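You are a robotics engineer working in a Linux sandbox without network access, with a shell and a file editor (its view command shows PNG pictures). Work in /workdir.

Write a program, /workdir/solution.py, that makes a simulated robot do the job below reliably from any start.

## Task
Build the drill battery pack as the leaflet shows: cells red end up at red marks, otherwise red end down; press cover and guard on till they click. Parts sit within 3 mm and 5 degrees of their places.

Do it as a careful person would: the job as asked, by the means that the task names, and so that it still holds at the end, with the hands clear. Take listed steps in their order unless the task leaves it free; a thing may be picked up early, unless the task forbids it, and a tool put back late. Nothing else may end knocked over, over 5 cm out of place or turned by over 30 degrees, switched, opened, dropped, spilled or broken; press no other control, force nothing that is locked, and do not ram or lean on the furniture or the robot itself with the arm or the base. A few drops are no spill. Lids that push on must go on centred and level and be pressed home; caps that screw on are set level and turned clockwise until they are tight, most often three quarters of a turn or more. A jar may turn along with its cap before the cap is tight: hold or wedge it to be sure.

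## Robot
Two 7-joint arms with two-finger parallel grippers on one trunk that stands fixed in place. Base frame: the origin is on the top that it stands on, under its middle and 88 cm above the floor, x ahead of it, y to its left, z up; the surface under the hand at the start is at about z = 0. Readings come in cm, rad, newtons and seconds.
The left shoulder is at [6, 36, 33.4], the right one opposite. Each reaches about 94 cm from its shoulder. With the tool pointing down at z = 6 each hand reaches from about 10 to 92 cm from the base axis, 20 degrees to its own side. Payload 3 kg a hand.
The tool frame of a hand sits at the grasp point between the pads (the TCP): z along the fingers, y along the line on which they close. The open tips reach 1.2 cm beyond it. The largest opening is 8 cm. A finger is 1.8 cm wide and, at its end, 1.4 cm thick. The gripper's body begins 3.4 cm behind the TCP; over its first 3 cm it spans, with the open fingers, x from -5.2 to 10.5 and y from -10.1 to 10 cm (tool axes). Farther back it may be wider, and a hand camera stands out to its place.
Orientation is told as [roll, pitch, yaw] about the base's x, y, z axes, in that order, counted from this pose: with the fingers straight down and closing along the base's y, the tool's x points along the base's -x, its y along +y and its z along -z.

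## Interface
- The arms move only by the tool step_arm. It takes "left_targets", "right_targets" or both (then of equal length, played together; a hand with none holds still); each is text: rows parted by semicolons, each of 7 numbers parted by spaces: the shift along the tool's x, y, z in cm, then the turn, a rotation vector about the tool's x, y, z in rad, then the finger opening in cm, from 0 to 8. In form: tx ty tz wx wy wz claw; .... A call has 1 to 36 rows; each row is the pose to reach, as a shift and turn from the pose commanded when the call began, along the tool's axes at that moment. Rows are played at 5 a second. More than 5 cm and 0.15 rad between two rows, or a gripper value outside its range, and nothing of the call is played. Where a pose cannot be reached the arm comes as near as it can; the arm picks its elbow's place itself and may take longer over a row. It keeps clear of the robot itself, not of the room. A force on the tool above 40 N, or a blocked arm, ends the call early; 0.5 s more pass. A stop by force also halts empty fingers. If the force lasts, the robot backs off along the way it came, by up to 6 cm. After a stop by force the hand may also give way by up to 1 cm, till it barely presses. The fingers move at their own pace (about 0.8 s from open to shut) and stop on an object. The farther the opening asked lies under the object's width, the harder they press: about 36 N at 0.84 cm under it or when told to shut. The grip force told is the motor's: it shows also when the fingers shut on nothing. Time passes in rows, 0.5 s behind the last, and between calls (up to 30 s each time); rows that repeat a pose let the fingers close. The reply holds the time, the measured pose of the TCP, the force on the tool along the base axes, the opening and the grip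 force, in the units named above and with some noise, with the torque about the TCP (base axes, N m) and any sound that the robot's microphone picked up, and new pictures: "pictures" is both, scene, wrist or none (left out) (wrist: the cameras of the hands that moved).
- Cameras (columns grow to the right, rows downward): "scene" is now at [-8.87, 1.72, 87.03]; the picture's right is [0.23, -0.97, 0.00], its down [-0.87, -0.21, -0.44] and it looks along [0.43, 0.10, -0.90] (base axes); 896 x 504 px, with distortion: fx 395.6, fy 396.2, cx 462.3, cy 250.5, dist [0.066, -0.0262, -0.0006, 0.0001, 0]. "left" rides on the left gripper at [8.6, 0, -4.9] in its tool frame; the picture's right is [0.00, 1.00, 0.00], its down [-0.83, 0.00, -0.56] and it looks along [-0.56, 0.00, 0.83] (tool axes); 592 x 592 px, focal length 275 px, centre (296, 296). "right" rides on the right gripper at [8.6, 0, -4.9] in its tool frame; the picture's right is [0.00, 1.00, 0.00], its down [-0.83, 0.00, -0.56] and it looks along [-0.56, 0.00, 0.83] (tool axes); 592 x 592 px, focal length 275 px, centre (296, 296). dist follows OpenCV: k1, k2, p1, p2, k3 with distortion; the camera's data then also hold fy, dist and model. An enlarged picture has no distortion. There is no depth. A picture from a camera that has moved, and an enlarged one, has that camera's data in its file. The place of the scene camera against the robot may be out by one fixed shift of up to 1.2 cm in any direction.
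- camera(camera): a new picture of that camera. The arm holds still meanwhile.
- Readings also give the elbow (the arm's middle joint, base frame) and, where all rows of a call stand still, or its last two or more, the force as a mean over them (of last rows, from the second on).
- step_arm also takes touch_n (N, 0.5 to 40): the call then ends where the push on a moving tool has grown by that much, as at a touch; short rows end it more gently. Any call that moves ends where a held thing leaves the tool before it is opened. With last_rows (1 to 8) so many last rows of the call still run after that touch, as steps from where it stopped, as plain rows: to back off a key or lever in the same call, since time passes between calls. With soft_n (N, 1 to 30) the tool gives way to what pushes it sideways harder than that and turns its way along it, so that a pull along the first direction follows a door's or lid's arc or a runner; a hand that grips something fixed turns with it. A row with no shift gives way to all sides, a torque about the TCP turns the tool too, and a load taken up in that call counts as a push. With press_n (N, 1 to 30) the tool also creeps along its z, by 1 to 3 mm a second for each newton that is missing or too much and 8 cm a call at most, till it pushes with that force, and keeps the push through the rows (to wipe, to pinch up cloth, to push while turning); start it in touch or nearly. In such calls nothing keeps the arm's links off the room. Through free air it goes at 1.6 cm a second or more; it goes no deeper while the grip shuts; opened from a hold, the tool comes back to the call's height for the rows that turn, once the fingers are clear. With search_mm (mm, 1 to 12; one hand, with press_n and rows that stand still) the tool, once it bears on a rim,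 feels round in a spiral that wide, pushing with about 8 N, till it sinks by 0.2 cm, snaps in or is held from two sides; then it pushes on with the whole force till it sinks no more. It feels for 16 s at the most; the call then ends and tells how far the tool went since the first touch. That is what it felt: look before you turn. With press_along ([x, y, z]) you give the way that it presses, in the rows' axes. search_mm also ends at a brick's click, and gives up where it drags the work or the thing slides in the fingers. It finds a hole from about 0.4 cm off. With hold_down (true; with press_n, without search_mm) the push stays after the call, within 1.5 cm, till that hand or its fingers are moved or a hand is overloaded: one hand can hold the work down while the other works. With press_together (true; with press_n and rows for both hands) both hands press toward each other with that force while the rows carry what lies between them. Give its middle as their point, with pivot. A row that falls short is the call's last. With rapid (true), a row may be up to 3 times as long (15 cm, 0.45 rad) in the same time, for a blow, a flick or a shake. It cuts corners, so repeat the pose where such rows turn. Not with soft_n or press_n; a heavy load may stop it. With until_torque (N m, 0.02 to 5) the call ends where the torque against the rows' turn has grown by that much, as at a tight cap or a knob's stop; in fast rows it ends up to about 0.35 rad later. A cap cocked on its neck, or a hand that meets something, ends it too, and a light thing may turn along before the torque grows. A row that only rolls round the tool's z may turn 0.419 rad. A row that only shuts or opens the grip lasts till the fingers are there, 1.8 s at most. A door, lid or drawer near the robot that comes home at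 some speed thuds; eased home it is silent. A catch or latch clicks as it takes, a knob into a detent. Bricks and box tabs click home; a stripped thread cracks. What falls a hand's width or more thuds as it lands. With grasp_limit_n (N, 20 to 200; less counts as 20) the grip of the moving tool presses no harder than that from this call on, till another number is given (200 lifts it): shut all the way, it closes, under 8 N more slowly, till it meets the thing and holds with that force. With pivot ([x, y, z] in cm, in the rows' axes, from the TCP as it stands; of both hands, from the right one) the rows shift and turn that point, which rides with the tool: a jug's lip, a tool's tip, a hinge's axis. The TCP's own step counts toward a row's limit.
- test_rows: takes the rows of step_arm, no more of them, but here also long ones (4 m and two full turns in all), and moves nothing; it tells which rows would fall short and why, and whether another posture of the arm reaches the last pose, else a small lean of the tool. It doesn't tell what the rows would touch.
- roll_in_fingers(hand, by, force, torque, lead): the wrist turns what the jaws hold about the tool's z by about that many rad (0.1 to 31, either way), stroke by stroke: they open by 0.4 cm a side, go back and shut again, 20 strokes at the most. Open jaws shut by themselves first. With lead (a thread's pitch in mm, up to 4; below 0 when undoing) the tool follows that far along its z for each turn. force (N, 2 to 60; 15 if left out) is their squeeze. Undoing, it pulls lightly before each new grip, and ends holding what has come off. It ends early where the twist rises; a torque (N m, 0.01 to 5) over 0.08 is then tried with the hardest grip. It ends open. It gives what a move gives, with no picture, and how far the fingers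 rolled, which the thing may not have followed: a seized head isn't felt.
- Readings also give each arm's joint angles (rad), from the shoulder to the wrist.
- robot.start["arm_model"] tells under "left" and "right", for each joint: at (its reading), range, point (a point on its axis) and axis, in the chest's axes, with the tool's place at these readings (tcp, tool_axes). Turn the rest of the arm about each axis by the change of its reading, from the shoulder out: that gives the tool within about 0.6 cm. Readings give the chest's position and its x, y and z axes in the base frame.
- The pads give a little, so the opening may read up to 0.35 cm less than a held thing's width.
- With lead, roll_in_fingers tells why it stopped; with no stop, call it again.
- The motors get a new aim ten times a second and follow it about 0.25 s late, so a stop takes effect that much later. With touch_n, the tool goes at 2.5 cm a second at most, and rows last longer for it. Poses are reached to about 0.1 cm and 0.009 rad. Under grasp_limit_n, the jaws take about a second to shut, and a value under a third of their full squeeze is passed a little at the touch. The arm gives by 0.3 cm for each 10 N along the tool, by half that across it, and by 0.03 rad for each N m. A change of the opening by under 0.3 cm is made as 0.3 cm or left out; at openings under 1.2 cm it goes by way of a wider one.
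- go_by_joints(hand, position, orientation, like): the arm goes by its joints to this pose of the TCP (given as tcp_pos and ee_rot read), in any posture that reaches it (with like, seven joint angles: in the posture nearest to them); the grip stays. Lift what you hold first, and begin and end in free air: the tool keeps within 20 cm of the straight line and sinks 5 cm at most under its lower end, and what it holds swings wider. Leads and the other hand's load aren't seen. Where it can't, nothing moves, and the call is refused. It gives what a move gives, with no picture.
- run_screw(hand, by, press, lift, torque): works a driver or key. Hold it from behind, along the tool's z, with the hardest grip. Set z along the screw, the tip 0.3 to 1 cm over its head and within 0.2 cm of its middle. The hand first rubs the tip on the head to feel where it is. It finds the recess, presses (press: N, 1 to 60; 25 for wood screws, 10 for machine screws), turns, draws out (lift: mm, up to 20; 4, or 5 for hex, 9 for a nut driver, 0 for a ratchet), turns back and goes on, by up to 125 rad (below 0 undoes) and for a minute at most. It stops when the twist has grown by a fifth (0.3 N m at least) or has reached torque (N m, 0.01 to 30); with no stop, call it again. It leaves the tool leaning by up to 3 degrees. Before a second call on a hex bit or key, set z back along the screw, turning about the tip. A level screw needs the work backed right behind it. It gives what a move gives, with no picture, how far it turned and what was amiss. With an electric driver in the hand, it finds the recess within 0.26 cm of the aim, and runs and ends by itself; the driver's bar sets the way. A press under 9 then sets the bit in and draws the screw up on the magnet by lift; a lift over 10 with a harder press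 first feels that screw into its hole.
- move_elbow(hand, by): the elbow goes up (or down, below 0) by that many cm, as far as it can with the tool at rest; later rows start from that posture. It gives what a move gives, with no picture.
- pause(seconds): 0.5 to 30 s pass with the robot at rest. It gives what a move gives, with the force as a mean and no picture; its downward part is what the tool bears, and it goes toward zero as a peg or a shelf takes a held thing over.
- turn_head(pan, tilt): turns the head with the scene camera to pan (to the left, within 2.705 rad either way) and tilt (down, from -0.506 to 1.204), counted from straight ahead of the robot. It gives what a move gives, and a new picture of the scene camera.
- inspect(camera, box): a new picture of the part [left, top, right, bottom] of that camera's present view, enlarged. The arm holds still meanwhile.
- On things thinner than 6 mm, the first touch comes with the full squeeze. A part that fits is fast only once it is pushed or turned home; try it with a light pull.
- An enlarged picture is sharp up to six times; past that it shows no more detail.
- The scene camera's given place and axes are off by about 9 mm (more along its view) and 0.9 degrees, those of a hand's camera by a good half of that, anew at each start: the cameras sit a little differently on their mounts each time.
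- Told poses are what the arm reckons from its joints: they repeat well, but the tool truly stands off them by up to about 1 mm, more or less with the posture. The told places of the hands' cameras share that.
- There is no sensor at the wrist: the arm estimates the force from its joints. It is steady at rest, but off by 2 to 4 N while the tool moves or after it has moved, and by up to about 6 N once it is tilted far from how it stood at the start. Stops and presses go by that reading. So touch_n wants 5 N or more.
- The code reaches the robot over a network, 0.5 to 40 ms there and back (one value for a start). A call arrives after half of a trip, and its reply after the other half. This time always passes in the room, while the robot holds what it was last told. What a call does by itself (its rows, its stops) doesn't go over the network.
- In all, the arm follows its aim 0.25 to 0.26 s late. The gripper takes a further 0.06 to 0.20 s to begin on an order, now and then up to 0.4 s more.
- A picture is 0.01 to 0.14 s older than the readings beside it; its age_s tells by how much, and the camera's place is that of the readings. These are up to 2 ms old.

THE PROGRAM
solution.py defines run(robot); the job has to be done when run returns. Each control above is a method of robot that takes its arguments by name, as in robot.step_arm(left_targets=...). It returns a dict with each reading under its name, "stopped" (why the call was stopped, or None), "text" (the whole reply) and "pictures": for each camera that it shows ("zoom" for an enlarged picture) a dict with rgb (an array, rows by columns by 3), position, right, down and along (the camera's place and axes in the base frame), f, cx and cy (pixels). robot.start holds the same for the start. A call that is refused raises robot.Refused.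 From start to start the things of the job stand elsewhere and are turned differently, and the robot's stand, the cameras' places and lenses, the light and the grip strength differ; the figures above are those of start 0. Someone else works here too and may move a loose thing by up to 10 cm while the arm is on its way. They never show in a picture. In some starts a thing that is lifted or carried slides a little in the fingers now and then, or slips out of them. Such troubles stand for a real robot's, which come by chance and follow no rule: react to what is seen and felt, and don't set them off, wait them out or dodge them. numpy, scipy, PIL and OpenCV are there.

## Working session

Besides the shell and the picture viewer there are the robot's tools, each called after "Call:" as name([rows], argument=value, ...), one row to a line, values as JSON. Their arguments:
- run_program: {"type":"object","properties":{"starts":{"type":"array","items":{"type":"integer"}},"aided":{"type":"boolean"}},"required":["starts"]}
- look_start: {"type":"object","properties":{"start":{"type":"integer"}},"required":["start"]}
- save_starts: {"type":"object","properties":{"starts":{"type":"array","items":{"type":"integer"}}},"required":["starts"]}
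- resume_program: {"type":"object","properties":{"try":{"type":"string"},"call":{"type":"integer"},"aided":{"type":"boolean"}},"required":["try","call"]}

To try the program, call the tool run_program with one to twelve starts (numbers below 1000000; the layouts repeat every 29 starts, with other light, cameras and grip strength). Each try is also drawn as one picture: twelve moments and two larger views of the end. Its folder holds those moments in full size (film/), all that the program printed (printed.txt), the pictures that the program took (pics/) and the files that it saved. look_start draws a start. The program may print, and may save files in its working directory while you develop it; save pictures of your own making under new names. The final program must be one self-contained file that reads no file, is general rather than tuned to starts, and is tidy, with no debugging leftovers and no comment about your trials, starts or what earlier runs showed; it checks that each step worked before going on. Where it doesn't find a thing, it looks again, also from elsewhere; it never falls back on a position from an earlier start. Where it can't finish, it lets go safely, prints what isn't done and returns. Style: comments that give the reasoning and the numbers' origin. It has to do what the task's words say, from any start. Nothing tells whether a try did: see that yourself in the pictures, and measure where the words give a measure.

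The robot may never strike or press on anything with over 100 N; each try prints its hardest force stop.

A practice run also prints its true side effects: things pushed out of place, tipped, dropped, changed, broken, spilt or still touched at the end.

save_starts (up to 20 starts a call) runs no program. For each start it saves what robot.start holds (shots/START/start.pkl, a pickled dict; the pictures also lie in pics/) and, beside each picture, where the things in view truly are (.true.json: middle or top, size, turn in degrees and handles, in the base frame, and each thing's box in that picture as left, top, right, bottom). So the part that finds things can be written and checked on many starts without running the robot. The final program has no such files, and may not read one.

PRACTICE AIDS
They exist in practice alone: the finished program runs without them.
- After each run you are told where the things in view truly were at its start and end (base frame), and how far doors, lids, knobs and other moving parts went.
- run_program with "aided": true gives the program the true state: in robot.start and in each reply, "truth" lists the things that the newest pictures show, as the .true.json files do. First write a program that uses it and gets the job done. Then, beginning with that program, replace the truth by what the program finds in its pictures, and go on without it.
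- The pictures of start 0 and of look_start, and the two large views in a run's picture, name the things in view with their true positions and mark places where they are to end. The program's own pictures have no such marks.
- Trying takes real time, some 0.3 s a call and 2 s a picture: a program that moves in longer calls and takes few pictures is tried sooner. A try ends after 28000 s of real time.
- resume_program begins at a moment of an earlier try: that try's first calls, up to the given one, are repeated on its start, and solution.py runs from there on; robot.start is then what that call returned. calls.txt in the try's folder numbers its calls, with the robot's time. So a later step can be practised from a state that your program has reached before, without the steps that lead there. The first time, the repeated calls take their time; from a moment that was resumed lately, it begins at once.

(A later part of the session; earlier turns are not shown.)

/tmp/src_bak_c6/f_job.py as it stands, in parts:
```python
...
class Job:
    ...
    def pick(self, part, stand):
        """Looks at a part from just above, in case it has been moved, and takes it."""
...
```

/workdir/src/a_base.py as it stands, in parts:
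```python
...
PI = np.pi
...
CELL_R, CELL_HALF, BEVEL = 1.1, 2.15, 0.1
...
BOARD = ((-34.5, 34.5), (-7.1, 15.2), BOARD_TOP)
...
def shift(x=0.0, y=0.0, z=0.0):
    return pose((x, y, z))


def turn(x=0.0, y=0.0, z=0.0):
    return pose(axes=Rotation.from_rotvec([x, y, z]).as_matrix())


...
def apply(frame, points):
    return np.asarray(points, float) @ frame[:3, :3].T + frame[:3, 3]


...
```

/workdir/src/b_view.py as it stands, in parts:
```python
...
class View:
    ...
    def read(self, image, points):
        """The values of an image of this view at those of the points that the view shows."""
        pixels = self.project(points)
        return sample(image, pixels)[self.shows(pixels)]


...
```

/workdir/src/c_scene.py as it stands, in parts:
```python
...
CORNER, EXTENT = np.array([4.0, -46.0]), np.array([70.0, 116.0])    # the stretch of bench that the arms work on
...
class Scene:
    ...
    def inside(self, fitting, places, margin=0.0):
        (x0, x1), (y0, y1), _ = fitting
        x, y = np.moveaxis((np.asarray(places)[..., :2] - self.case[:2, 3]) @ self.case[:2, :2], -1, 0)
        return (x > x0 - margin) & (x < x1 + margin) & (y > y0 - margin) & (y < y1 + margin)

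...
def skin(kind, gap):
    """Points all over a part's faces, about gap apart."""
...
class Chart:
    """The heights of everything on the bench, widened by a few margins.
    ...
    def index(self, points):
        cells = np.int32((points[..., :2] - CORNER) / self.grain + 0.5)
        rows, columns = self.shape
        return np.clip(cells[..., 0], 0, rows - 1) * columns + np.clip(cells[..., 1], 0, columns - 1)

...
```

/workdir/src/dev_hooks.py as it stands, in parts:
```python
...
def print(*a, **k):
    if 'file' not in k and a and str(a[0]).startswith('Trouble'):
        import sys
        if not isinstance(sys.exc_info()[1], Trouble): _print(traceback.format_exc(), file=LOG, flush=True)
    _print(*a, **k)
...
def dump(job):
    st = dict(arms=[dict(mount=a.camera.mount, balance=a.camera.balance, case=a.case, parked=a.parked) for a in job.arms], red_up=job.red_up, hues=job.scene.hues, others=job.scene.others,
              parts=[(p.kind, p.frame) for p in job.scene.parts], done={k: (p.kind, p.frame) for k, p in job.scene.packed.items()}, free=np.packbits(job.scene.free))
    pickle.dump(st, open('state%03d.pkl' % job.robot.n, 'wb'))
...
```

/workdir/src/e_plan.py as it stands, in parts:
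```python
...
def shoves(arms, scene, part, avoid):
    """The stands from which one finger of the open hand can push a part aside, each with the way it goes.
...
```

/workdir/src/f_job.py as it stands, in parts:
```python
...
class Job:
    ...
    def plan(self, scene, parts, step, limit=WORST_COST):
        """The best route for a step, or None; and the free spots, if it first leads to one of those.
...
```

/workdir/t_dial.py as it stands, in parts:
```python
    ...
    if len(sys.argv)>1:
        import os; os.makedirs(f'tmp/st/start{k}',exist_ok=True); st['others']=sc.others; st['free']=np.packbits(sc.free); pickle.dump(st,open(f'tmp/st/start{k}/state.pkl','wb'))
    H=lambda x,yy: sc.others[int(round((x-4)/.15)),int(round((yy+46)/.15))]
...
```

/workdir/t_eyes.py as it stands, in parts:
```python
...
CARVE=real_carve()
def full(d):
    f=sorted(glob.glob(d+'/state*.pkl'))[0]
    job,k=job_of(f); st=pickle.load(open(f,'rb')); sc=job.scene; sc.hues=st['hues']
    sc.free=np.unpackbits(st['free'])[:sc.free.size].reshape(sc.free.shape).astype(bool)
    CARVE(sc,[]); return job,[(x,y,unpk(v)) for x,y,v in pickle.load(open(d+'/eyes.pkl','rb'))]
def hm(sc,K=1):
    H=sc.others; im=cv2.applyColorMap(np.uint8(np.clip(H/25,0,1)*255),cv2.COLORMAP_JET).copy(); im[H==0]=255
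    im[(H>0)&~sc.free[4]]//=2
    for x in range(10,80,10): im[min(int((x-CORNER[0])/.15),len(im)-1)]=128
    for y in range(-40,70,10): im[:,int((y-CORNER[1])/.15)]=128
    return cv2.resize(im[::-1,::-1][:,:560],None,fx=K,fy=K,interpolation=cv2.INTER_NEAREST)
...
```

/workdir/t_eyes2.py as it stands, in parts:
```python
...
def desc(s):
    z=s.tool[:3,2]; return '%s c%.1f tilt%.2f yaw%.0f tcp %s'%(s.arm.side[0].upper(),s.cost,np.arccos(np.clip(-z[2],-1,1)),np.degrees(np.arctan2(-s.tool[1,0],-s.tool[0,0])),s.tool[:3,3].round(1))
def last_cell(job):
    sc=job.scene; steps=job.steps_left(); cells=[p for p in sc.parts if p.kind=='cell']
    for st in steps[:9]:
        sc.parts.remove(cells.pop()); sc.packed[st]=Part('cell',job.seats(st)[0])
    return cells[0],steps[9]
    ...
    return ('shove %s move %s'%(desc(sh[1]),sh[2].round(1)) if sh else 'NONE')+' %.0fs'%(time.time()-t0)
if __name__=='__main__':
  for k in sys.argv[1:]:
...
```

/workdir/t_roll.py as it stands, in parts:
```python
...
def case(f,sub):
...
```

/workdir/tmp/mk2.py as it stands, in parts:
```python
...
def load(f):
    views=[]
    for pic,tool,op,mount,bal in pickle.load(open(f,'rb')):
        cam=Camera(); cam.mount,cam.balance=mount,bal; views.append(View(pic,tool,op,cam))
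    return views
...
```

```bash
cd /workdir && cat > t_eyes3.py <<'E'
from t_eyes2 import *
k=sys.argv[1]
fr=[f for kd,f in pickle.load(open(f'tmp/st/start{k}/state.pkl','rb'))['parts'] if kd=='cell']; fr=max(fr,key=lambda f:f[0,3])
ims=[]
for sub in sys.argv[2:]:
    job,E=full(f'runs/048_start{k}'); sc=job.scene; part,step=last_cell(job); part.frame=fr
    ys=[int(a) for a in sub.split(',')]
    keep=sc.parts; sc.parts=[]
    CARVE(sc,[v for x,y,v in E if (x==46 and round(y) in ys) or (x==34 and -round(y) in ys)]); sc.parts=keep
    S=shoves(job.arms,sc,part,[]); print(sub,[(desc(s),m[:2].round(1).tolist()) for s,m in S],flush=True)
    im=hm(sc,3); 
    for q in apply(fr,skin('cell',.4)):
        u=(q[:2]-CORNER)/.15; cv2.circle(im,(int((sc.shape[1]-1-u[1])*3),int((sc.shape[0]-1-u[0])*3)),1,(255,0,255),-1)
    ims.append(im[:560,250:900])
cv2.imwrite('tmp/a%s.png'%k,np.hstack(ims))
E
(timeout 500 python t_eyes3.py 351 37,13,61 37,13,61,25,49 37,-13,-61,13,61 > tmp/e1.txt 2>&1 & timeout 500 python t_eyes3.py 306 49,25,73 49,25,73,37,61 49,25,73,37,61,13,-13,-25,-37,-49,-61,-73 > tmp/e2.txt 2>&1; wait); cat tmp/e1.txt tmp/e2.txt; python -c "
import cv2,numpy as np
cv2.imwrite('tmp/a.png',np.vstack([cv2.imread('tmp/a351.png'),cv2.imread('tmp/a306.png')]))"
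```

```text
37,13,61 []
37,13,61,25,49 []
37,-13,-61,13,61 []
49,25,73 [('L c3.5 tilt0.75 yaw-90 tcp [43.8 49.7  2.5]', [3.5, 0.0])]
49,25,73,37,61 [('L c1.0 tilt0.75 yaw-90 tcp [43.8 49.7  2.5]', [3.5, 0.0]), ('L c4.1 tilt0.45 yaw90 tcp [43.8 50.1  2.1]', [7.0, 0.0]), ('L c4.0 tilt0.45 yaw90 tcp [51.1 50.2  2.1]', [-3.5, -0.0]), ('L c4.0 tilt0.45 yaw90 tcp [51.1 50.2  2.1]', [-7.0, -0.0])]
49,25,73,37,61,13,-13,-25,-37,-49,-61,-73 [('L c0.9 tilt0.65 yaw-90 tcp [43.8 49.8  2.5]', [3.5, 0.0]), ('L c1.5 tilt0.65 yaw-90 tcp [43.8 49.8  2.5]', [7.0, 0.0]), ('L c3.3 tilt0.45 yaw90 tcp [51.1 50.2  2.1]', [-3.5, -0.0]), ('L c3.3 tilt0.45 yaw90 tcp [51.1 50.2  2.1]', [-7.0, -0.0])]
```

View /workdir/tmp/a.png

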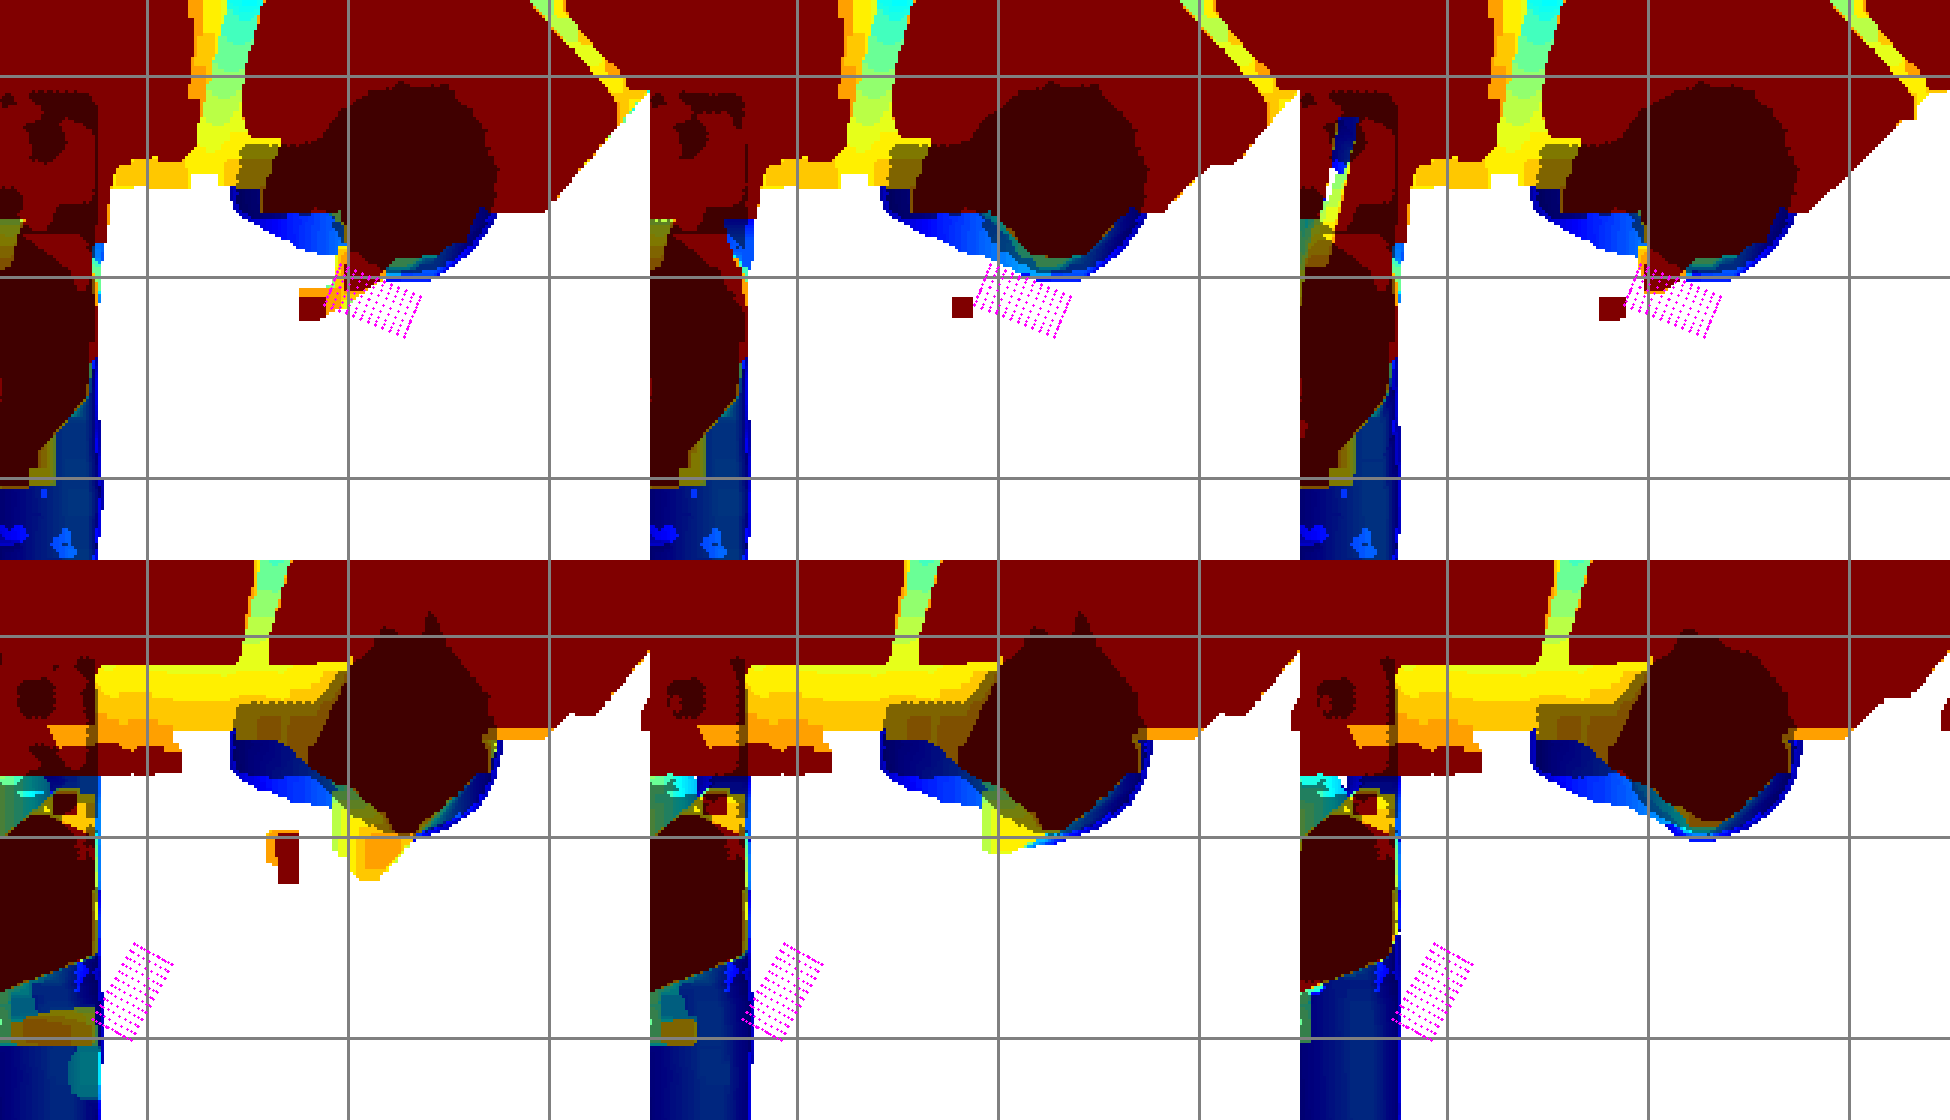

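```bash
cd /workdir && cat > t_mc.py <<'E'
# t_mc.py gen | t_mc.py eval part nparts [ids] : cells rolled against the sharp hull
from t_eyes2 import *
from copy import deepcopy
DIRS=['runs/048_start351','runs/048_start306','runs/048_start341']
def sharp(d):
    job,E=full(d); sc=job.scene; part,step=last_cell(job); keep=sc.parts; sc.parts=[]; CARVE(sc,[v for x,y,v in E]); sc.parts=keep
    return job,part,step
if __name__=='__main__' and sys.argv[1]=='gen':
    rng=np.random.default_rng(1); cases=[]; ims=[]
    for d in DIRS:
        job,part,step=sharp(d); sc=job.scene; low=copy(sc); low.others=np.float32(9*cv2.erode(np.uint8(~sc.free[4]&(sc.others>0)),np.ones((3,3)))); low.parts=[]; low.packed={}
        blocked=low.others>0; S=skin('cell',.3); S=S[abs(S[:,0])<5]; ch=Chart(sc,[part])
        def at(xy,a): return shift(*xy,CELL_R)@turn(z=a)@turn(x=PI/2)
        def free(fr): return not blocked.flat[ch.index(apply(fr,S))].any()
        im=hm(sc,2); n0=len(cases); far=0
        while len(cases)<n0+16:
            xy=sc.case[:2,3]+(rng.uniform(2,14),rng.uniform(-10,32)); a=rng.uniform(0,2*PI); dd=np.array([np.cos(a),np.sin(a)]); n=0; b=a; N=rng.uniform(100,400); give=rng.uniform(.3,1.2)
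            while n<N:
                for db in (0,.05,-.05,.1,-.1):
                    if free(at(xy+.1*dd,b+db)) and abs(b+db-a)<give: xy=xy+.1*dd; b+=db; break
                else: break
                n+=1
            fr=at(xy,b)
            if n>=N or xy[0]<8 or sc.inside(BOARD,apply(fr,S)).any(): far+=1; continue
            fr=shift(*-dd*rng.uniform(0,.5))@fr; cases.append((d,fr))
            for q in apply(fr,skin('cell',.4)):
                u=(q[:2]-CORNER)/.15; cv2.circle(im,(int((sc.shape[1]-1-u[1])*2),int((sc.shape[0]-1-u[0])*2)),1,(255,0,255),-1)
            u=(fr[:2,3]-CORNER)/.15; cv2.putText(im,str(len(cases)-1),(int((sc.shape[1]-1-u[1])*2),int((sc.shape[0]-1-u[0])*2)+10),0,.9,(0,0,0),2)
        print(d,far); ims.append(cv2.resize(im,None,fx=.58,fy=.58,interpolation=cv2.INTER_AREA))
    pickle.dump(cases,open('tmp/cases.pkl','wb')); cv2.imwrite('tmp/a.png',np.hstack(ims))
elif __name__=='__main__':
    cases=pickle.load(open('tmp/cases.pkl','rb')); ids=[int(a) for a in sys.argv[4:]] or range(len(cases)); cur=None
    for i in list(ids)[int(sys.argv[2])::int(sys.argv[3])]:
        d,fr=cases[i]
        if d!=cur: job,part,step=sharp(d); cur=d
        part.frame=fr; t0=time.time(); route,spots=job.plan(job.scene,[part],step)
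        if route: r='route %.1f %s gap %.1f w %.1f'%(route.cost,desc(route.pick),route.pick.hold.gap,route.pick.hold.width)
        else:
            S=shoves(job.arms,job.scene,part,[]); r='no route; shoves '+' '.join('%s%.0f(%.0f,%.0f)'%(s.arm.side[0],s.cost,*m[:2]) for s,m in S)
        print(i,fr[:2,3].round(1),fr[:2,2].round(1),r,'%.0fs'%(time.time()-t0),flush=True)
E
python t_mc.py gen && (timeout 500 python t_mc.py eval 0 2 > tmp/e1.txt 2>&1 & timeout 500 python t_mc.py eval 1 2 > tmp/e2.txt 2>&1; wait); cat tmp/e1.txt tmp/e2.txt | sort -n
```

```text
runs/048_start351 35
runs/048_start306 60
runs/048_start341 29
0 [43.5 52.7] [ 0.8 -0.6] no route; shoves l2(0,7) l1(-2,3) l1(-3,6) l4(-3,2) l4(-6,4) l2(-0,-3) l1(2,-3) l1(3,-6) l6(3,-2) l6(6,-4) 27s
1 [51.  21.2] [-0.2 -1. ] route 19.0 L c9.2 tilt0.60 yaw-88 tcp [50.9 23.4  2. ] gap 2.6 w 2.2 3s
2 [51.1  6.3] [ 0.1 -1. ] no route; shoves  29s
3 [14.3 37.2] [-0.2  1. ] no route; shoves  26s
4 [ 48.8 -15.1] [-0.9  0.4] route 12.0 R c1.2 tilt0.08 yaw-27 tcp [ 47.2 -15.8   1.9] gap 8.0 w 2.2 23s
5 [48.8  9.8] [-0.7 -0.8] no route; shoves  33s
6 [49.1 20.1] [-0.6 -0.8] no route; shoves  31s
7 [32.5 55.4] [1.  0.3] no route; shoves  28s
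8 [59.4 35.3] [ 0.4 -0.9] no route; shoves  25s
9 [30.4 54.7] [0.9 0.4] no route; shoves  28s
10 [46.5 51.4] [ 1.  -0.2] route 11.7 L c2.8 tilt0.26 yaw-6 tcp [45.3 53.9  2.1] gap 8.0 w 2.2 3s
11 [50.   2.4] [-0.6 -0.8] no route; shoves  33s
12 [48.5 17.4] [-0.7 -0.7] no route; shoves  24s
13 [48.5 18.3] [ 0.3 -0.9] no route; shoves  25s
14 [48.6 10.1] [-0.7 -0.7] no route; shoves  30s
15 [49.9  2.3] [-0.4 -0.9] no route; shoves  31s
16 [48.9  2.7] [-0.6 -0.8] no route; shoves  27s
17 [48.6 17.7] [ 0.5 -0.8] no route; shoves  24s
18 [48.9 14.3] [-0.3 -1. ] no route; shoves  23s
19 [10.9 28.3] [0.1 1. ] no route; shoves  26s
20 [52.5  4.4] [-0. -1.] no route; shoves  29s
21 [48.2 18.3] [ 0.5 -0.9] no route; shoves  25s
22 [50.1 13.1] [ 0.7 -0.7] no route; shoves  23s
23 [ 9.2 26.1] [-0.3  1. ] no route; shoves  25s
24 [58.7 37.3] [-0.2 -1. ] no route; shoves  20s
25 [48.8 51.2] [ 1. -0.] no route; shoves l1(3,0) l2(7,0) l1(-3,-0) l2(-7,-0) 22s
26 [47.2 51.2] [1. 0.] no route; shoves l1(3,0) l1(7,0) l1(-3,-0) l1(-7,-0) 21s
27 [59.  33.6] [-0.3 -1. ] route 14.8 L c4.9 tilt0.33 yaw51 tcp [58.1 32.6  2. ] gap 2.6 w 2.2 17s
28 [41.8 61.8] [0.9 0.5] no route; shoves  24s
29 [41.7 61.2] [1.  0.1] no route; shoves  22s
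30 [48.7  0.1] [-0.5 -0.9] no route; shoves  31s
31 [45.2 51.3] [ 0.9 -0.5] no route; shoves l3(-2,3) l3(-4,6) l4(-3,2) l4(-6,3) l2(-3,-0) l2(-7,-0) l3(2,-3) l3(4,-6) l5(3,-2) 20s
32 [25. 53.] [0.9 0.5] no route; shoves l8(-6,-3) 20s
33 [48.6 17.5] [-0.7 -0.7] no route; shoves  27s
34 [55.7 51.3] [ 1.  -0.1] no route; shoves l2(3,-0) 16s
35 [48.9 17.4] [ 0.5 -0.9] no route; shoves  23s
36 [22.6 51.9] [1.  0.3] no route; shoves  17s
37 [50.8 51.4] [ 1. -0.] no route; shoves l2(3,-0) l2(7,-0) l2(-3,0) l2(-7,0) 18s
38 [67.9 50.6] [ 0.5 -0.9] no route; shoves  17s
39 [47.5  6.6] [ 0.2 -1. ] no route; shoves  26s
40 [46.7 51.2] [ 1. -0.] no route; shoves l2(3,-0) l2(7,-0) l2(-3,2) l2(-3,0) l2(-7,0) 19s
```

View /workdir/tmp/a.png

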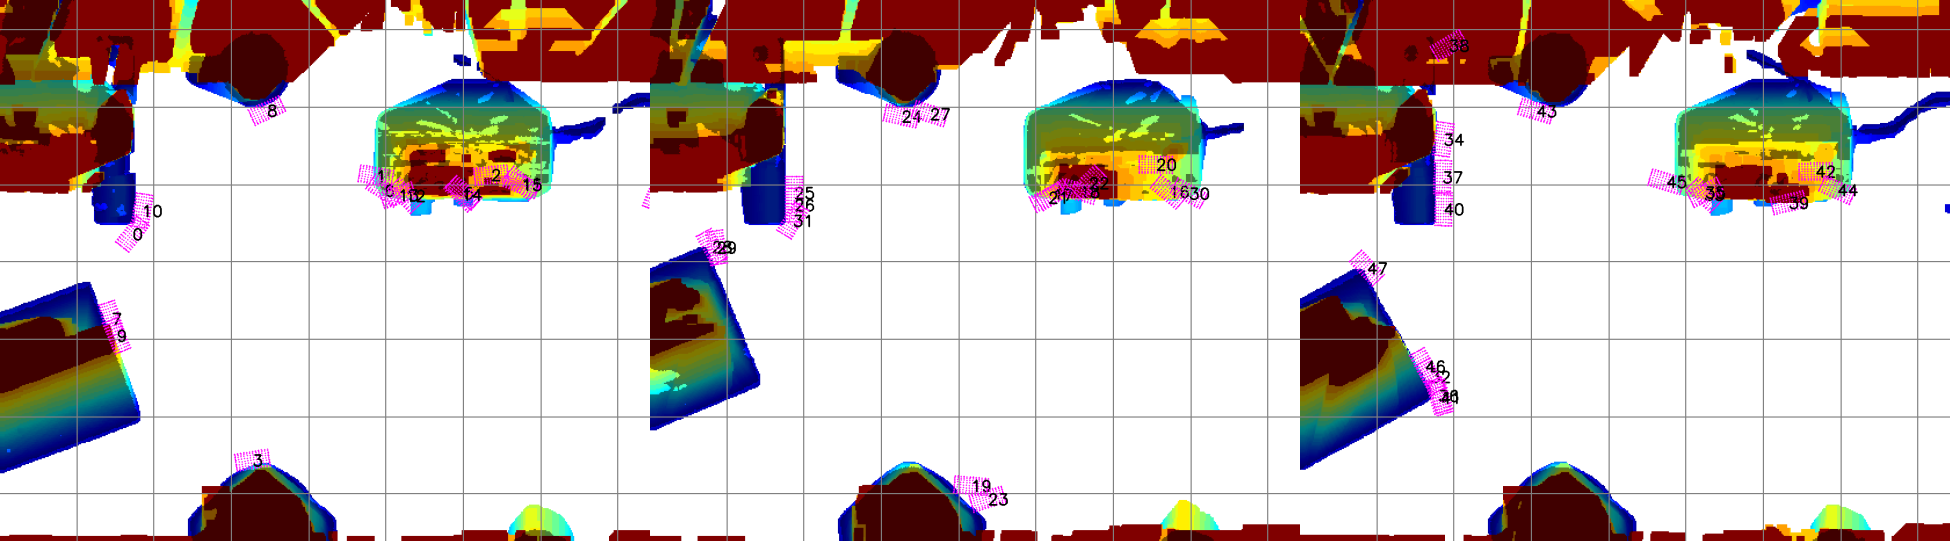

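```bash
cd /workdir && ls -t tmp/*.py | head; for f in $(ls -t tmp/p17*.py); do echo "== $f"; grep -c . $f; done; cat tmp/p17a.py 2>/dev/null || cat tmp/p17.py; sed -n '/def reach(/,/def draw_out/p' src/f_job.py
```

```text
tmp/mk2.py
tmp/p17b.py
tmp/p17a.py
tmp/mk3.py
tmp/hmz.py
tmp/lint.py
tmp/patch5.py
tmp/dry4.py
tmp/patch4.py
tmp/dry3.py
== tmp/p17b.py
70
== tmp/p17a.py
26
exec(open('tmp/patch1.py').read().split("sub('a_base.py'")[0])
sub('e_plan.py',
"""    sweepable = part.kind == 'guard' or part.kind == 'cell' and not part.upright
    extra = {NARROW: 3, LOOSE: 3, FULL: 4} if sweepable else {NARROW: 3}
    return ways + [way._replace(gap=gap, cost=way.cost + cost) for gap, cost in extra.items() for way in ways]
""",
"""    rolls = part.kind == 'cell' and not part.upright
    extra = {NARROW: 3, LOOSE: 3, FULL: 4} if rolls or part.kind == 'guard' else {NARROW: 3}
    ways += [way._replace(gap=gap, cost=way.cost + cost) for gap, cost in extra.items() for way in ways]
    if rolls:                                           # of a cell that has rolled up to something, the ends are free
        by_ends = [box_hold(turn(y=-PI / 2), (CELL_HALF, CELL_R, CELL_R), quarter, pitch, back=back)
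                   for pitch, back, quarter in product(PITCHES, (0, 0.5), (1, 3))]
        ways += [way._replace(cost=way.cost + 4) for way in by_ends]
    return ways
""",
"""    def changes_hands(part):
        return (False, True) if part.kind == 'cell' else (part.kind == 'guard' and part.frame[2, 2] < -0.7,)
""",
"""    def changes_hands(part, hold):
        if part.kind == 'cell' and hold.width == 2 * CELL_R:        # so it has a free end
            return False, True
        return [part.kind == 'guard' and part.frame[2, 2] < -0.7]
""",
"in changes_hands(part)]", "in changes_hands(part, hold)]")
sub('f_job.py',
"spots = free_spots(self.arms, scene, parts[0])", "spots = free_spots(self.arms, scene, parts[0], anyhow=parts[0].kind == 'cell')")
    def reach(self, part, stand):
        """Looks at a part from just above, in case it has been moved, and brings the fingers down beside it.

        Returns the hold that they will have.
        """
        arm, hold = stand.arm, stand.hold
        self.bring(stand, 6)
        arm.grip = hold.opening
        if not arm.glide(shift(z=6) @ stand.tool, hold=1):
            raise Trouble(f'the {arm.side} hand did not get above the {part.kind}')
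        view = arm.look()
        frame, share = self.scene.refit(view, part)
        if share < 0.5 or length(frame[:3, 3] - part.frame[:3, 3]) > 1.5:
            raise Lost(f'the {part.kind} is not where it was')
        exact = frame @ inverse(part.frame) @ stand.tool
        back = (stand.tool - exact)[:3, 3]              # where room is tight, the pads may be up to 0.4 off instead
        part.frame = frame
        self.scene.carve([view])
        chart = Chart(self.scene)
        for slack in np.linspace(0, back * min(1, 0.4 / max(length(back), 0.01)), 4):
            stand = best_stand(arm, hold, [shift(*slack) @ exact @ hold.frame], arm.grip, chart)
            if stand.arm:
                break
        if not stand.arm or not arm.can_glide(shift(z=5) @ stand.tool, stand.tool):
            raise Trouble(f'there is no room to take the {part.kind} this way')
        if not arm.glide(shift(z=5) @ stand.tool, stand.tool, pace=1, hold=1, touch_n=TOUCH):
            raise Lost(f'the {arm.side} hand touched something on its way to the {part.kind}')
        x, _, z = between(stand.tool, exact)[:3]        # along y the fingers bring it to the middle
        return hold._replace(frame=shift(x, 0, z) @ hold.frame)

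    def shove(self, part, stand, move):
        """Pushes a part aside, slowly so that it does not roll on."""
        arm = stand.arm
        self.avoid.append((arm.side, stand.tool))
        self.reach(part, stand)
        start, way = arm.aim, unit(move)
        arm.glide(shift(*move + way * RUN_UP) @ start, pace=0.25, hold=1, touch_n=TOUCH)
        part.frame = shift(*way * max((arm.tool - start)[:3, 3] @ way - RUN_UP, 0)) @ part.frame
        if not arm.glide(shift(*-way) @ arm.aim, shift(*-way) @ shift(z=6) @ arm.aim, pace=1):
            raise Lost(f'the {arm.side} hand did not get clear of the {part.kind}')
        self.avoid.pop()

    def grasp(self, arm, part, hold):
        arm.set_grip(0)
        over = 0.2                                      # the pads give, so the opening reads low rather than high
        if part.kind == 'guard' and hold.gap >= LOOSE:  # it may stay askew, up to its diagonal, and slip square later
            hold, over = hold._replace(width=2 * min(GUARD_HALF)), 1.6
        elif part.kind == 'guard' and abs(arm.opening - hold.width) > 0.22:
            # Its sides differ by only 0.4, so the fingers tell better than a picture which they have.
            hold = hold._replace(frame=hold.frame @ turn(z=PI / 2), width=2 * sum(GUARD_HALF) - hold.width)
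        if not -0.4 < arm.opening - hold.width < over:
            arm.set_grip(hold.opening)
            raise Lost(f'the {arm.side} hand did not get hold of the {part.kind}')
        arm.load, arm.hold, arm.first_hold = part, hold, hold

    def draw_out(self, arm):
```

```bash
cd /workdir && sed -n '/def draw_out/,/def fit_in/p' src/f_job.py; head -30 t_plan.py | cut -c1-220; head -4 t_meet.py
```

```text
    def draw_out(self, arm):
        """Takes the load out sideways where it cannot go straight up."""
        raised = shift(z=BOARD_TOP + 0.3) @ arm.aim
        move = sidestep(raised, arm.hold, arm.load.kind, Chart(self.scene, [arm.load]))
        if move.any() and not self.glide(arm, raised, shift(*move) @ raised, pace=0.5, touch_n=TOUCH):
            raise Trouble(f'the {arm.load.kind} touched something on its way out')

    def let_go(self, arm, retreat, gap):
        part, arm.load = arm.load, None
        part.frame = arm.tool @ arm.hold.frame
        arm.set_grip(max(arm.hold.width, arm.opening) + gap)
        if not arm.glide(retreat, pace=2):
            raise Lost(f'the {arm.side} hand did not get clear of the {part.kind}')

    def hand_over(self, giver):
        """Passes a part to the other hand, which takes it by its free end."""
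        taker, part = self.other(giver), giver.load
        for give, take in meetings(giver, taker, Chart(self.scene, [part]))[:8]:
            try:
                self.bring(give)
                self.travel(taker, take.tool @ shift(z=-7), take.joints)
                break
            except Lost:
                raise
            except Trouble:
                continue
        else:
            raise Trouble('the hands cannot meet')
        taker.grip = take.hold.opening
        if not (self.glide(giver, give.tool) and taker.glide(take.tool @ shift(z=-5), hold=1)):
            raise Trouble('the hands did not meet')
        planned = give.tool @ giver.hold.frame
        if not self.find_held(taker, giver):
            taker.glide(take.tool @ shift(z=-7))
            raise Trouble(f'the {part.kind} cannot be made out in the {giver.side} hand')
        tool = giver.tool @ giver.hold.frame @ inverse(planned) @ take.tool
        try:
            if not taker.glide(tool @ shift(z=-3), tool, pace=0.6, hold=1, touch_n=TOUCH):
                raise Trouble('the taking hand touched something')
            self.grasp(taker, part, take.hold)
        except Trouble:
            taker.glide(tool @ shift(z=-7))
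            raise
        self.let_go(giver, giver.aim @ shift(z=-7), WIDE)
        self.park(giver)

    def stand_for(self, arm, goals):
        """The best stand for setting the load down at one of the goals."""
        # The last 0.3 cm are left to touch, so fingertips that come a little low are no obstacle.
        stand = best_stand(arm, arm.hold, shift(z=0.3) @ np.array(goals), arm.hold.width + NARROW / 2,
                           Chart(self.scene, [arm.load]), avoid=self.avoid)
        if not stand.arm:
            raise Trouble(f'the {arm.side} hand has no room to set the {arm.load.kind} down')
        return stand._replace(tool=shift(z=-0.3) @ stand.tool)

    def hover(self, arm, above):
        if not self.glide(arm, at_height(above, max(arm.aim[2, 3], above[2, 3])), above):
            raise Trouble(f'the {arm.side} hand did not get the {arm.load.kind} above its place')

    def bring_above(self, arm, goals):
        """Carries the load over the best of the goals and returns the tool's pose for setting it exactly there."""
        kind, trim = arm.load.kind, arm.case @ inverse(self.scene.case)     # each arm has its own small errors of place
        stand = self.stand_for(arm, goals)
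        self.bring(stand, HOVERS[kind])
        for _ in range(3):                              # a part that hangs loosely tips again when it is righted
            self.hover(arm, shift(z=HOVERS[kind]) @ trim @ stand.tool)
            if not self.find_held(arm, arm):
                raise Trouble(f'the {kind} cannot be made out in the {arm.side} hand')
            seat = stand.tool @ stand.hold.frame
            tool = seat @ inverse(arm.hold.frame)
            change = length(between(stand.tool, tool) * (1, 1, 1, 8, 8, 8))
            if change > 0.3:                            # more than the chart's margins cover
                stand = self.stand_for(arm, [seat])
            if change < 0.6:
                return trim @ tool
        raise Trouble(f'the {kind} does not stay put in the {arm.side} hand')

    def lower(self, arm, tool):
        """Lowers the load to a pose of the tool, or until it touches; returns how far above it stopped."""
        self.glide(arm, at_height(tool, arm.aim[2, 3] - 0.5), shift(z=-0.15) @ tool, pace=0.45, touch_n=TOUCH)
        return arm.tool[2, 3] - tool[2, 3]

    def set_aside(self, arm, goals):
        """Sets the load down on bare wood, by touch."""
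        part = arm.load
        try:
            stand = self.stand_for(arm, goals)
        except Trouble:                                 # it has slid into an awkward hold, and the wood will right it
            arm.hold = arm.first_hold
            stand = self.stand_for(arm, goals)
        self.avoid.append((arm.side, stand.tool))
        self.bring(stand, 5)
        self.hover(arm, shift(z=5) @ stand.tool)
        if self.lower(arm, stand.tool) > 2.5:           # more than any slide accounts for
            raise Lost(f'the {part.kind} met something before it was down')
        self.avoid.pop()
        self.let_go(arm, shift(z=5) @ arm.aim, WIDE)
        part.frame = stand.tool @ arm.hold.frame
        if part.kind == 'guard' and part.frame[2, 2] > 0:
            spot = part.frame[:2, 3]
            part.frame = shift(*spot, BOARD_TOP * self.scene.inside(BOARD, spot)) @ turn(z=heading(part.frame))

    def seats(self, step):
        """The poses of a part that finish a step."""
        case = self.scene.case
        if step in self.red_up:
            column, row = step
            pocket = case @ shift(column * PITCH, row * ROW, SEATS['cell'])
            return spun(pocket @ turn(x=0 if self.red_up[step] else PI), 4)
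        if step == 'guard':
            return spun(case @ shift(TOWER_X, 0, SEATS[step]), 2)
        return [case @ shift(z=SEATS[step])]

    def fit_in(self, arm, step):
# offline planning of the whole job from a state pkl (uses Job.do with stubs)
from t_meet import *
exec(open('/workdir/src/f_job.py').read())
def desc(s):
    z=s.tool[:3,2]; return '%s c%.1f tilt%.2f yaw%.0f%s'%(s.arm.side[0].upper(),s.cost,np.arccos(np.clip(-z[2],-1,1)),np.degrees(np.arctan2(-s.tool[1,0],-s.tool[0,0])),'' if s.hold.gap==WIDE else ' gap%.1f'%s.hold.gap)
def plan_all(k,sc,thr=4):
    r=Rb(); r.start=pickle.load(open(f'shots/{k%29}/start.pkl','rb')); job=Job(r); job.scene=sc; arms=job.arms
    job.red_up={(c,r):(c%2==0)==(r<0) for r in (1,-1) for c in range(-2,3)}; t0=time.time(); txt=[]; T=[t0]; cur={}
    def dt(): T.append(time.time()); return T[-1]-T[-2]
    def fetch(route):
        cost,part,pick,place=route; extra=''; d=dt()
        if pick.arm is not place.arm:
            pick.arm.hold=pick.hold; pick.arm.load=part; m=meetings(pick.arm,place.arm,Chart(sc)); extra=' meet %d %.1f'%(len(m),m[0][0].cost+m[0][1].cost if m else -1)
        mv=sidestep(shift(z=1.2)@pick.tool,pick.hold,part.kind,Chart(sc,[part]))
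        if mv.any(): extra+=' SIDE %s'%mv.round(1)
        if mv.any() or cost-2.5*(pick.arm is not place.arm)>thr or 'meet 0' in extra: txt.append('   %.1f %s (%.0f,%.0f%s) %s -> %s%s [%.0fs]'%(cost,part.kind,*part.frame[:2,3],'' if part.upright else ' lying',desc(pick)
        part.frame=place.tool@place.hold.frame; place.arm.aim=place.tool; cur['p']=part; dt(); return place.arm
    def fit_in(arm,step): sc.parts.remove(cur['p']); sc.packed[step]=cur['p']
    def aside(arm,spots): 
        p=cur['p']; txt.append('     aside at %s z %s'%(p.frame[:3,3].round(1),p.frame[:3,2].round(2)))
        if p.kind=='guard' and p.frame[2,2]>0: p.frame=shift(*p.frame[:2,3],.9*sc.inside(BOARD,p.frame[:2,3]))@turn(z=heading(p.frame))
    def shove(part,stand,way): txt.append('   SHOVE %s %s by %s %s tcp %s [%.0fs]'%(part.kind,part.frame[:3,3].round(1),way.round(2),desc(stand),(stand.tool[:3,3].round(1),stand.tool[:3,1].round(2)),dt())); part.frame=sh
    job.fetch,job.fit_in,job.set_aside,job.shove=fetch,fit_in,aside,shove
    for step in job.steps_left():
        if not sc.packed: job.free_tucked(); txt.append('   -- %.0fs'%dt())
        if step=='plate': job.free_guard(); txt.append('   -- %.0fs'%dt())
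        try: job.do(step)
        except Trouble as e: txt.append('   FAIL %s %s'%(step,e))
    print(k%29,'%.0fs'%(time.time()-t0)); print('\n'.join(txt),flush=True)
if __name__=='__main__':
from sv import *
class Rb: pass
def arms_for(k):
    r=Rb(); r.start=pickle.load(open(f'shots/{k%29}/start.pkl','rb')); return Arm(r,'right'),Arm(r,'left')
```

```bash
cd /workdir && python tmp/p17a.py && python - <<'E'
s=open('t_mc.py').read()
s=s.replace("blocked=low.others>0;","P=sc.places; blocked=(low.others>0)|((sc.others>6)&(P[...,0]>48.4)&(P[...,0]<60)&(abs(P[...,1]-sc.case[1,3]+3)<12));")
s=s.replace("S=shoves(job.arms,job.scene,part,[]);","S=shoves(job.arms,job.scene,part,[]) if os.environ.get('SH') else [];")
s=s.replace("from copy import deepcopy","import os")
open('t_mc.py','w').write(s)
E
head -20 sv.py | cut -c1-200; python t_mc.py gen && (timeout 520 python t_mc.py eval 0 2 > tmp/e1.txt 2>&1 & timeout 520 python t_mc.py eval 1 2 > tmp/e2.txt 2>&1; wait); cat tmp/e1.txt tmp/e2.txt | sort -n
```

```text
import pickle,glob,sys,time,os
exec(''.join(open(f).read() for f in sorted(glob.glob('/workdir/src/[a-e]_*.py'))))
from mont import mont
np.set_printoptions(precision=3,suppress=True,linewidth=200)
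NOM=pose(CAMERA_PLACE,CAMERA_AXES)
def surveys():
    out={}
    for f in sorted(glob.glob('/workdir/runs/*/survey.pkl')):
        if int(f.split('/')[-2][:3])>=13: out[int(f.split('start')[-1].split('/')[0])]=f
    return out
def load(k):
    d=pickle.load(open(surveys()[k],'rb')); out={}
    for side,e in d.items():
        cam=Camera(); cam.mount=e['mount']
        out[side]=dict(cam=cam,case=e['case'],**{n:[View(*v,cam) for v in e[n]] for n in ('cal','views','first')})
    return out
def draw(v,kind,frame,k=2,col=(0,255,255),im=None):
    if im is None: im=cv2.resize(v.raw,None,fx=k,fy=k,interpolation=cv2.INTER_CUBIC)
    for p,_,_ in outline_of(kind,apply(inverse(frame),v.frame[:3,3]),v.focal):
        for u in (v.project(apply(frame,p))+.5)*k:
runs/048_start351 28
runs/048_start306 58
runs/048_start341 38
0 [43.5 52.7] [ 0.8 -0.6] route 15.8 L c8.2 tilt0.33 yaw52 tcp [43.5 52.6  1.6] gap 1.4 w 4.3 32s
1 [47.4 21.6] [-0.3 -0.9] route 12.4 L c3.1 tilt0.60 yaw-89 tcp [47.2 23.2  2.2] gap 2.6 w 2.2 3s
2 [47.   7.1] [ 0. -1.] no route; shoves  37s
3 [14.3 37.2] [-0.2  1. ] no route; shoves  38s
4 [ 48.8 -15.1] [-0.9  0.4] route 9.3 L c1.1 tilt0.08 yaw-27 tcp [ 47.2 -15.8   1.9] gap 8.0 w 2.2 34s
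5 [47.3 11. ] [-0. -1.] no route; shoves  41s
6 [48.1 21.9] [-0.9 -0.5] no route; shoves  45s
7 [46.2 14.2] [-1. -0.] no route; shoves  44s
8 [59.4 35.3] [ 0.4 -0.9] no route; shoves  39s
9 [30.4 54.7] [0.9 0.4] no route; shoves  37s
10 [47.  14.3] [-0. -1.] no route; shoves  47s
11 [47.1 20.6] [-0.2 -1. ] route 20.2 L c10.2 tilt0.60 yaw-74 tcp [46.8 22.5  2.2] gap 2.6 w 2.2 4s
12 [47.1 19. ] [-0.1 -1. ] no route; shoves  42s
13 [47.  17.6] [ 0. -1.] no route; shoves  48s
14 [47.3  6.3] [-0. -1.] no route; shoves  47s
15 [13.3 31.5] [0.5 0.9] no route; shoves  39s
16 [47.2 17.3] [ 0. -1.] no route; shoves  43s
17 [46.4 15.9] [ 0.4 -0.9] no route; shoves  36s
18 [47.2 14.8] [-0. -1.] no route; shoves  41s
19 [10.9 28.3] [0.1 1. ] no route; shoves  44s
20 [47.1  5.6] [-0. -1.] no route; shoves  36s
21 [46.9 18.5] [-0. -1.] no route; shoves  39s
22 [46.9 11. ] [ 0. -1.] no route; shoves  43s
23 [47. 12.] [-0.2 -1. ] no route; shoves  40s
25 [51.1 51.3] [1. 0.] route 16.2 L c5.3 tilt0.45 yaw92 tcp [51.1 50.8  1.7] gap 1.4 w 4.3 34s
27 [47.3 20.3] [-0. -1.] no route; shoves  47s
```

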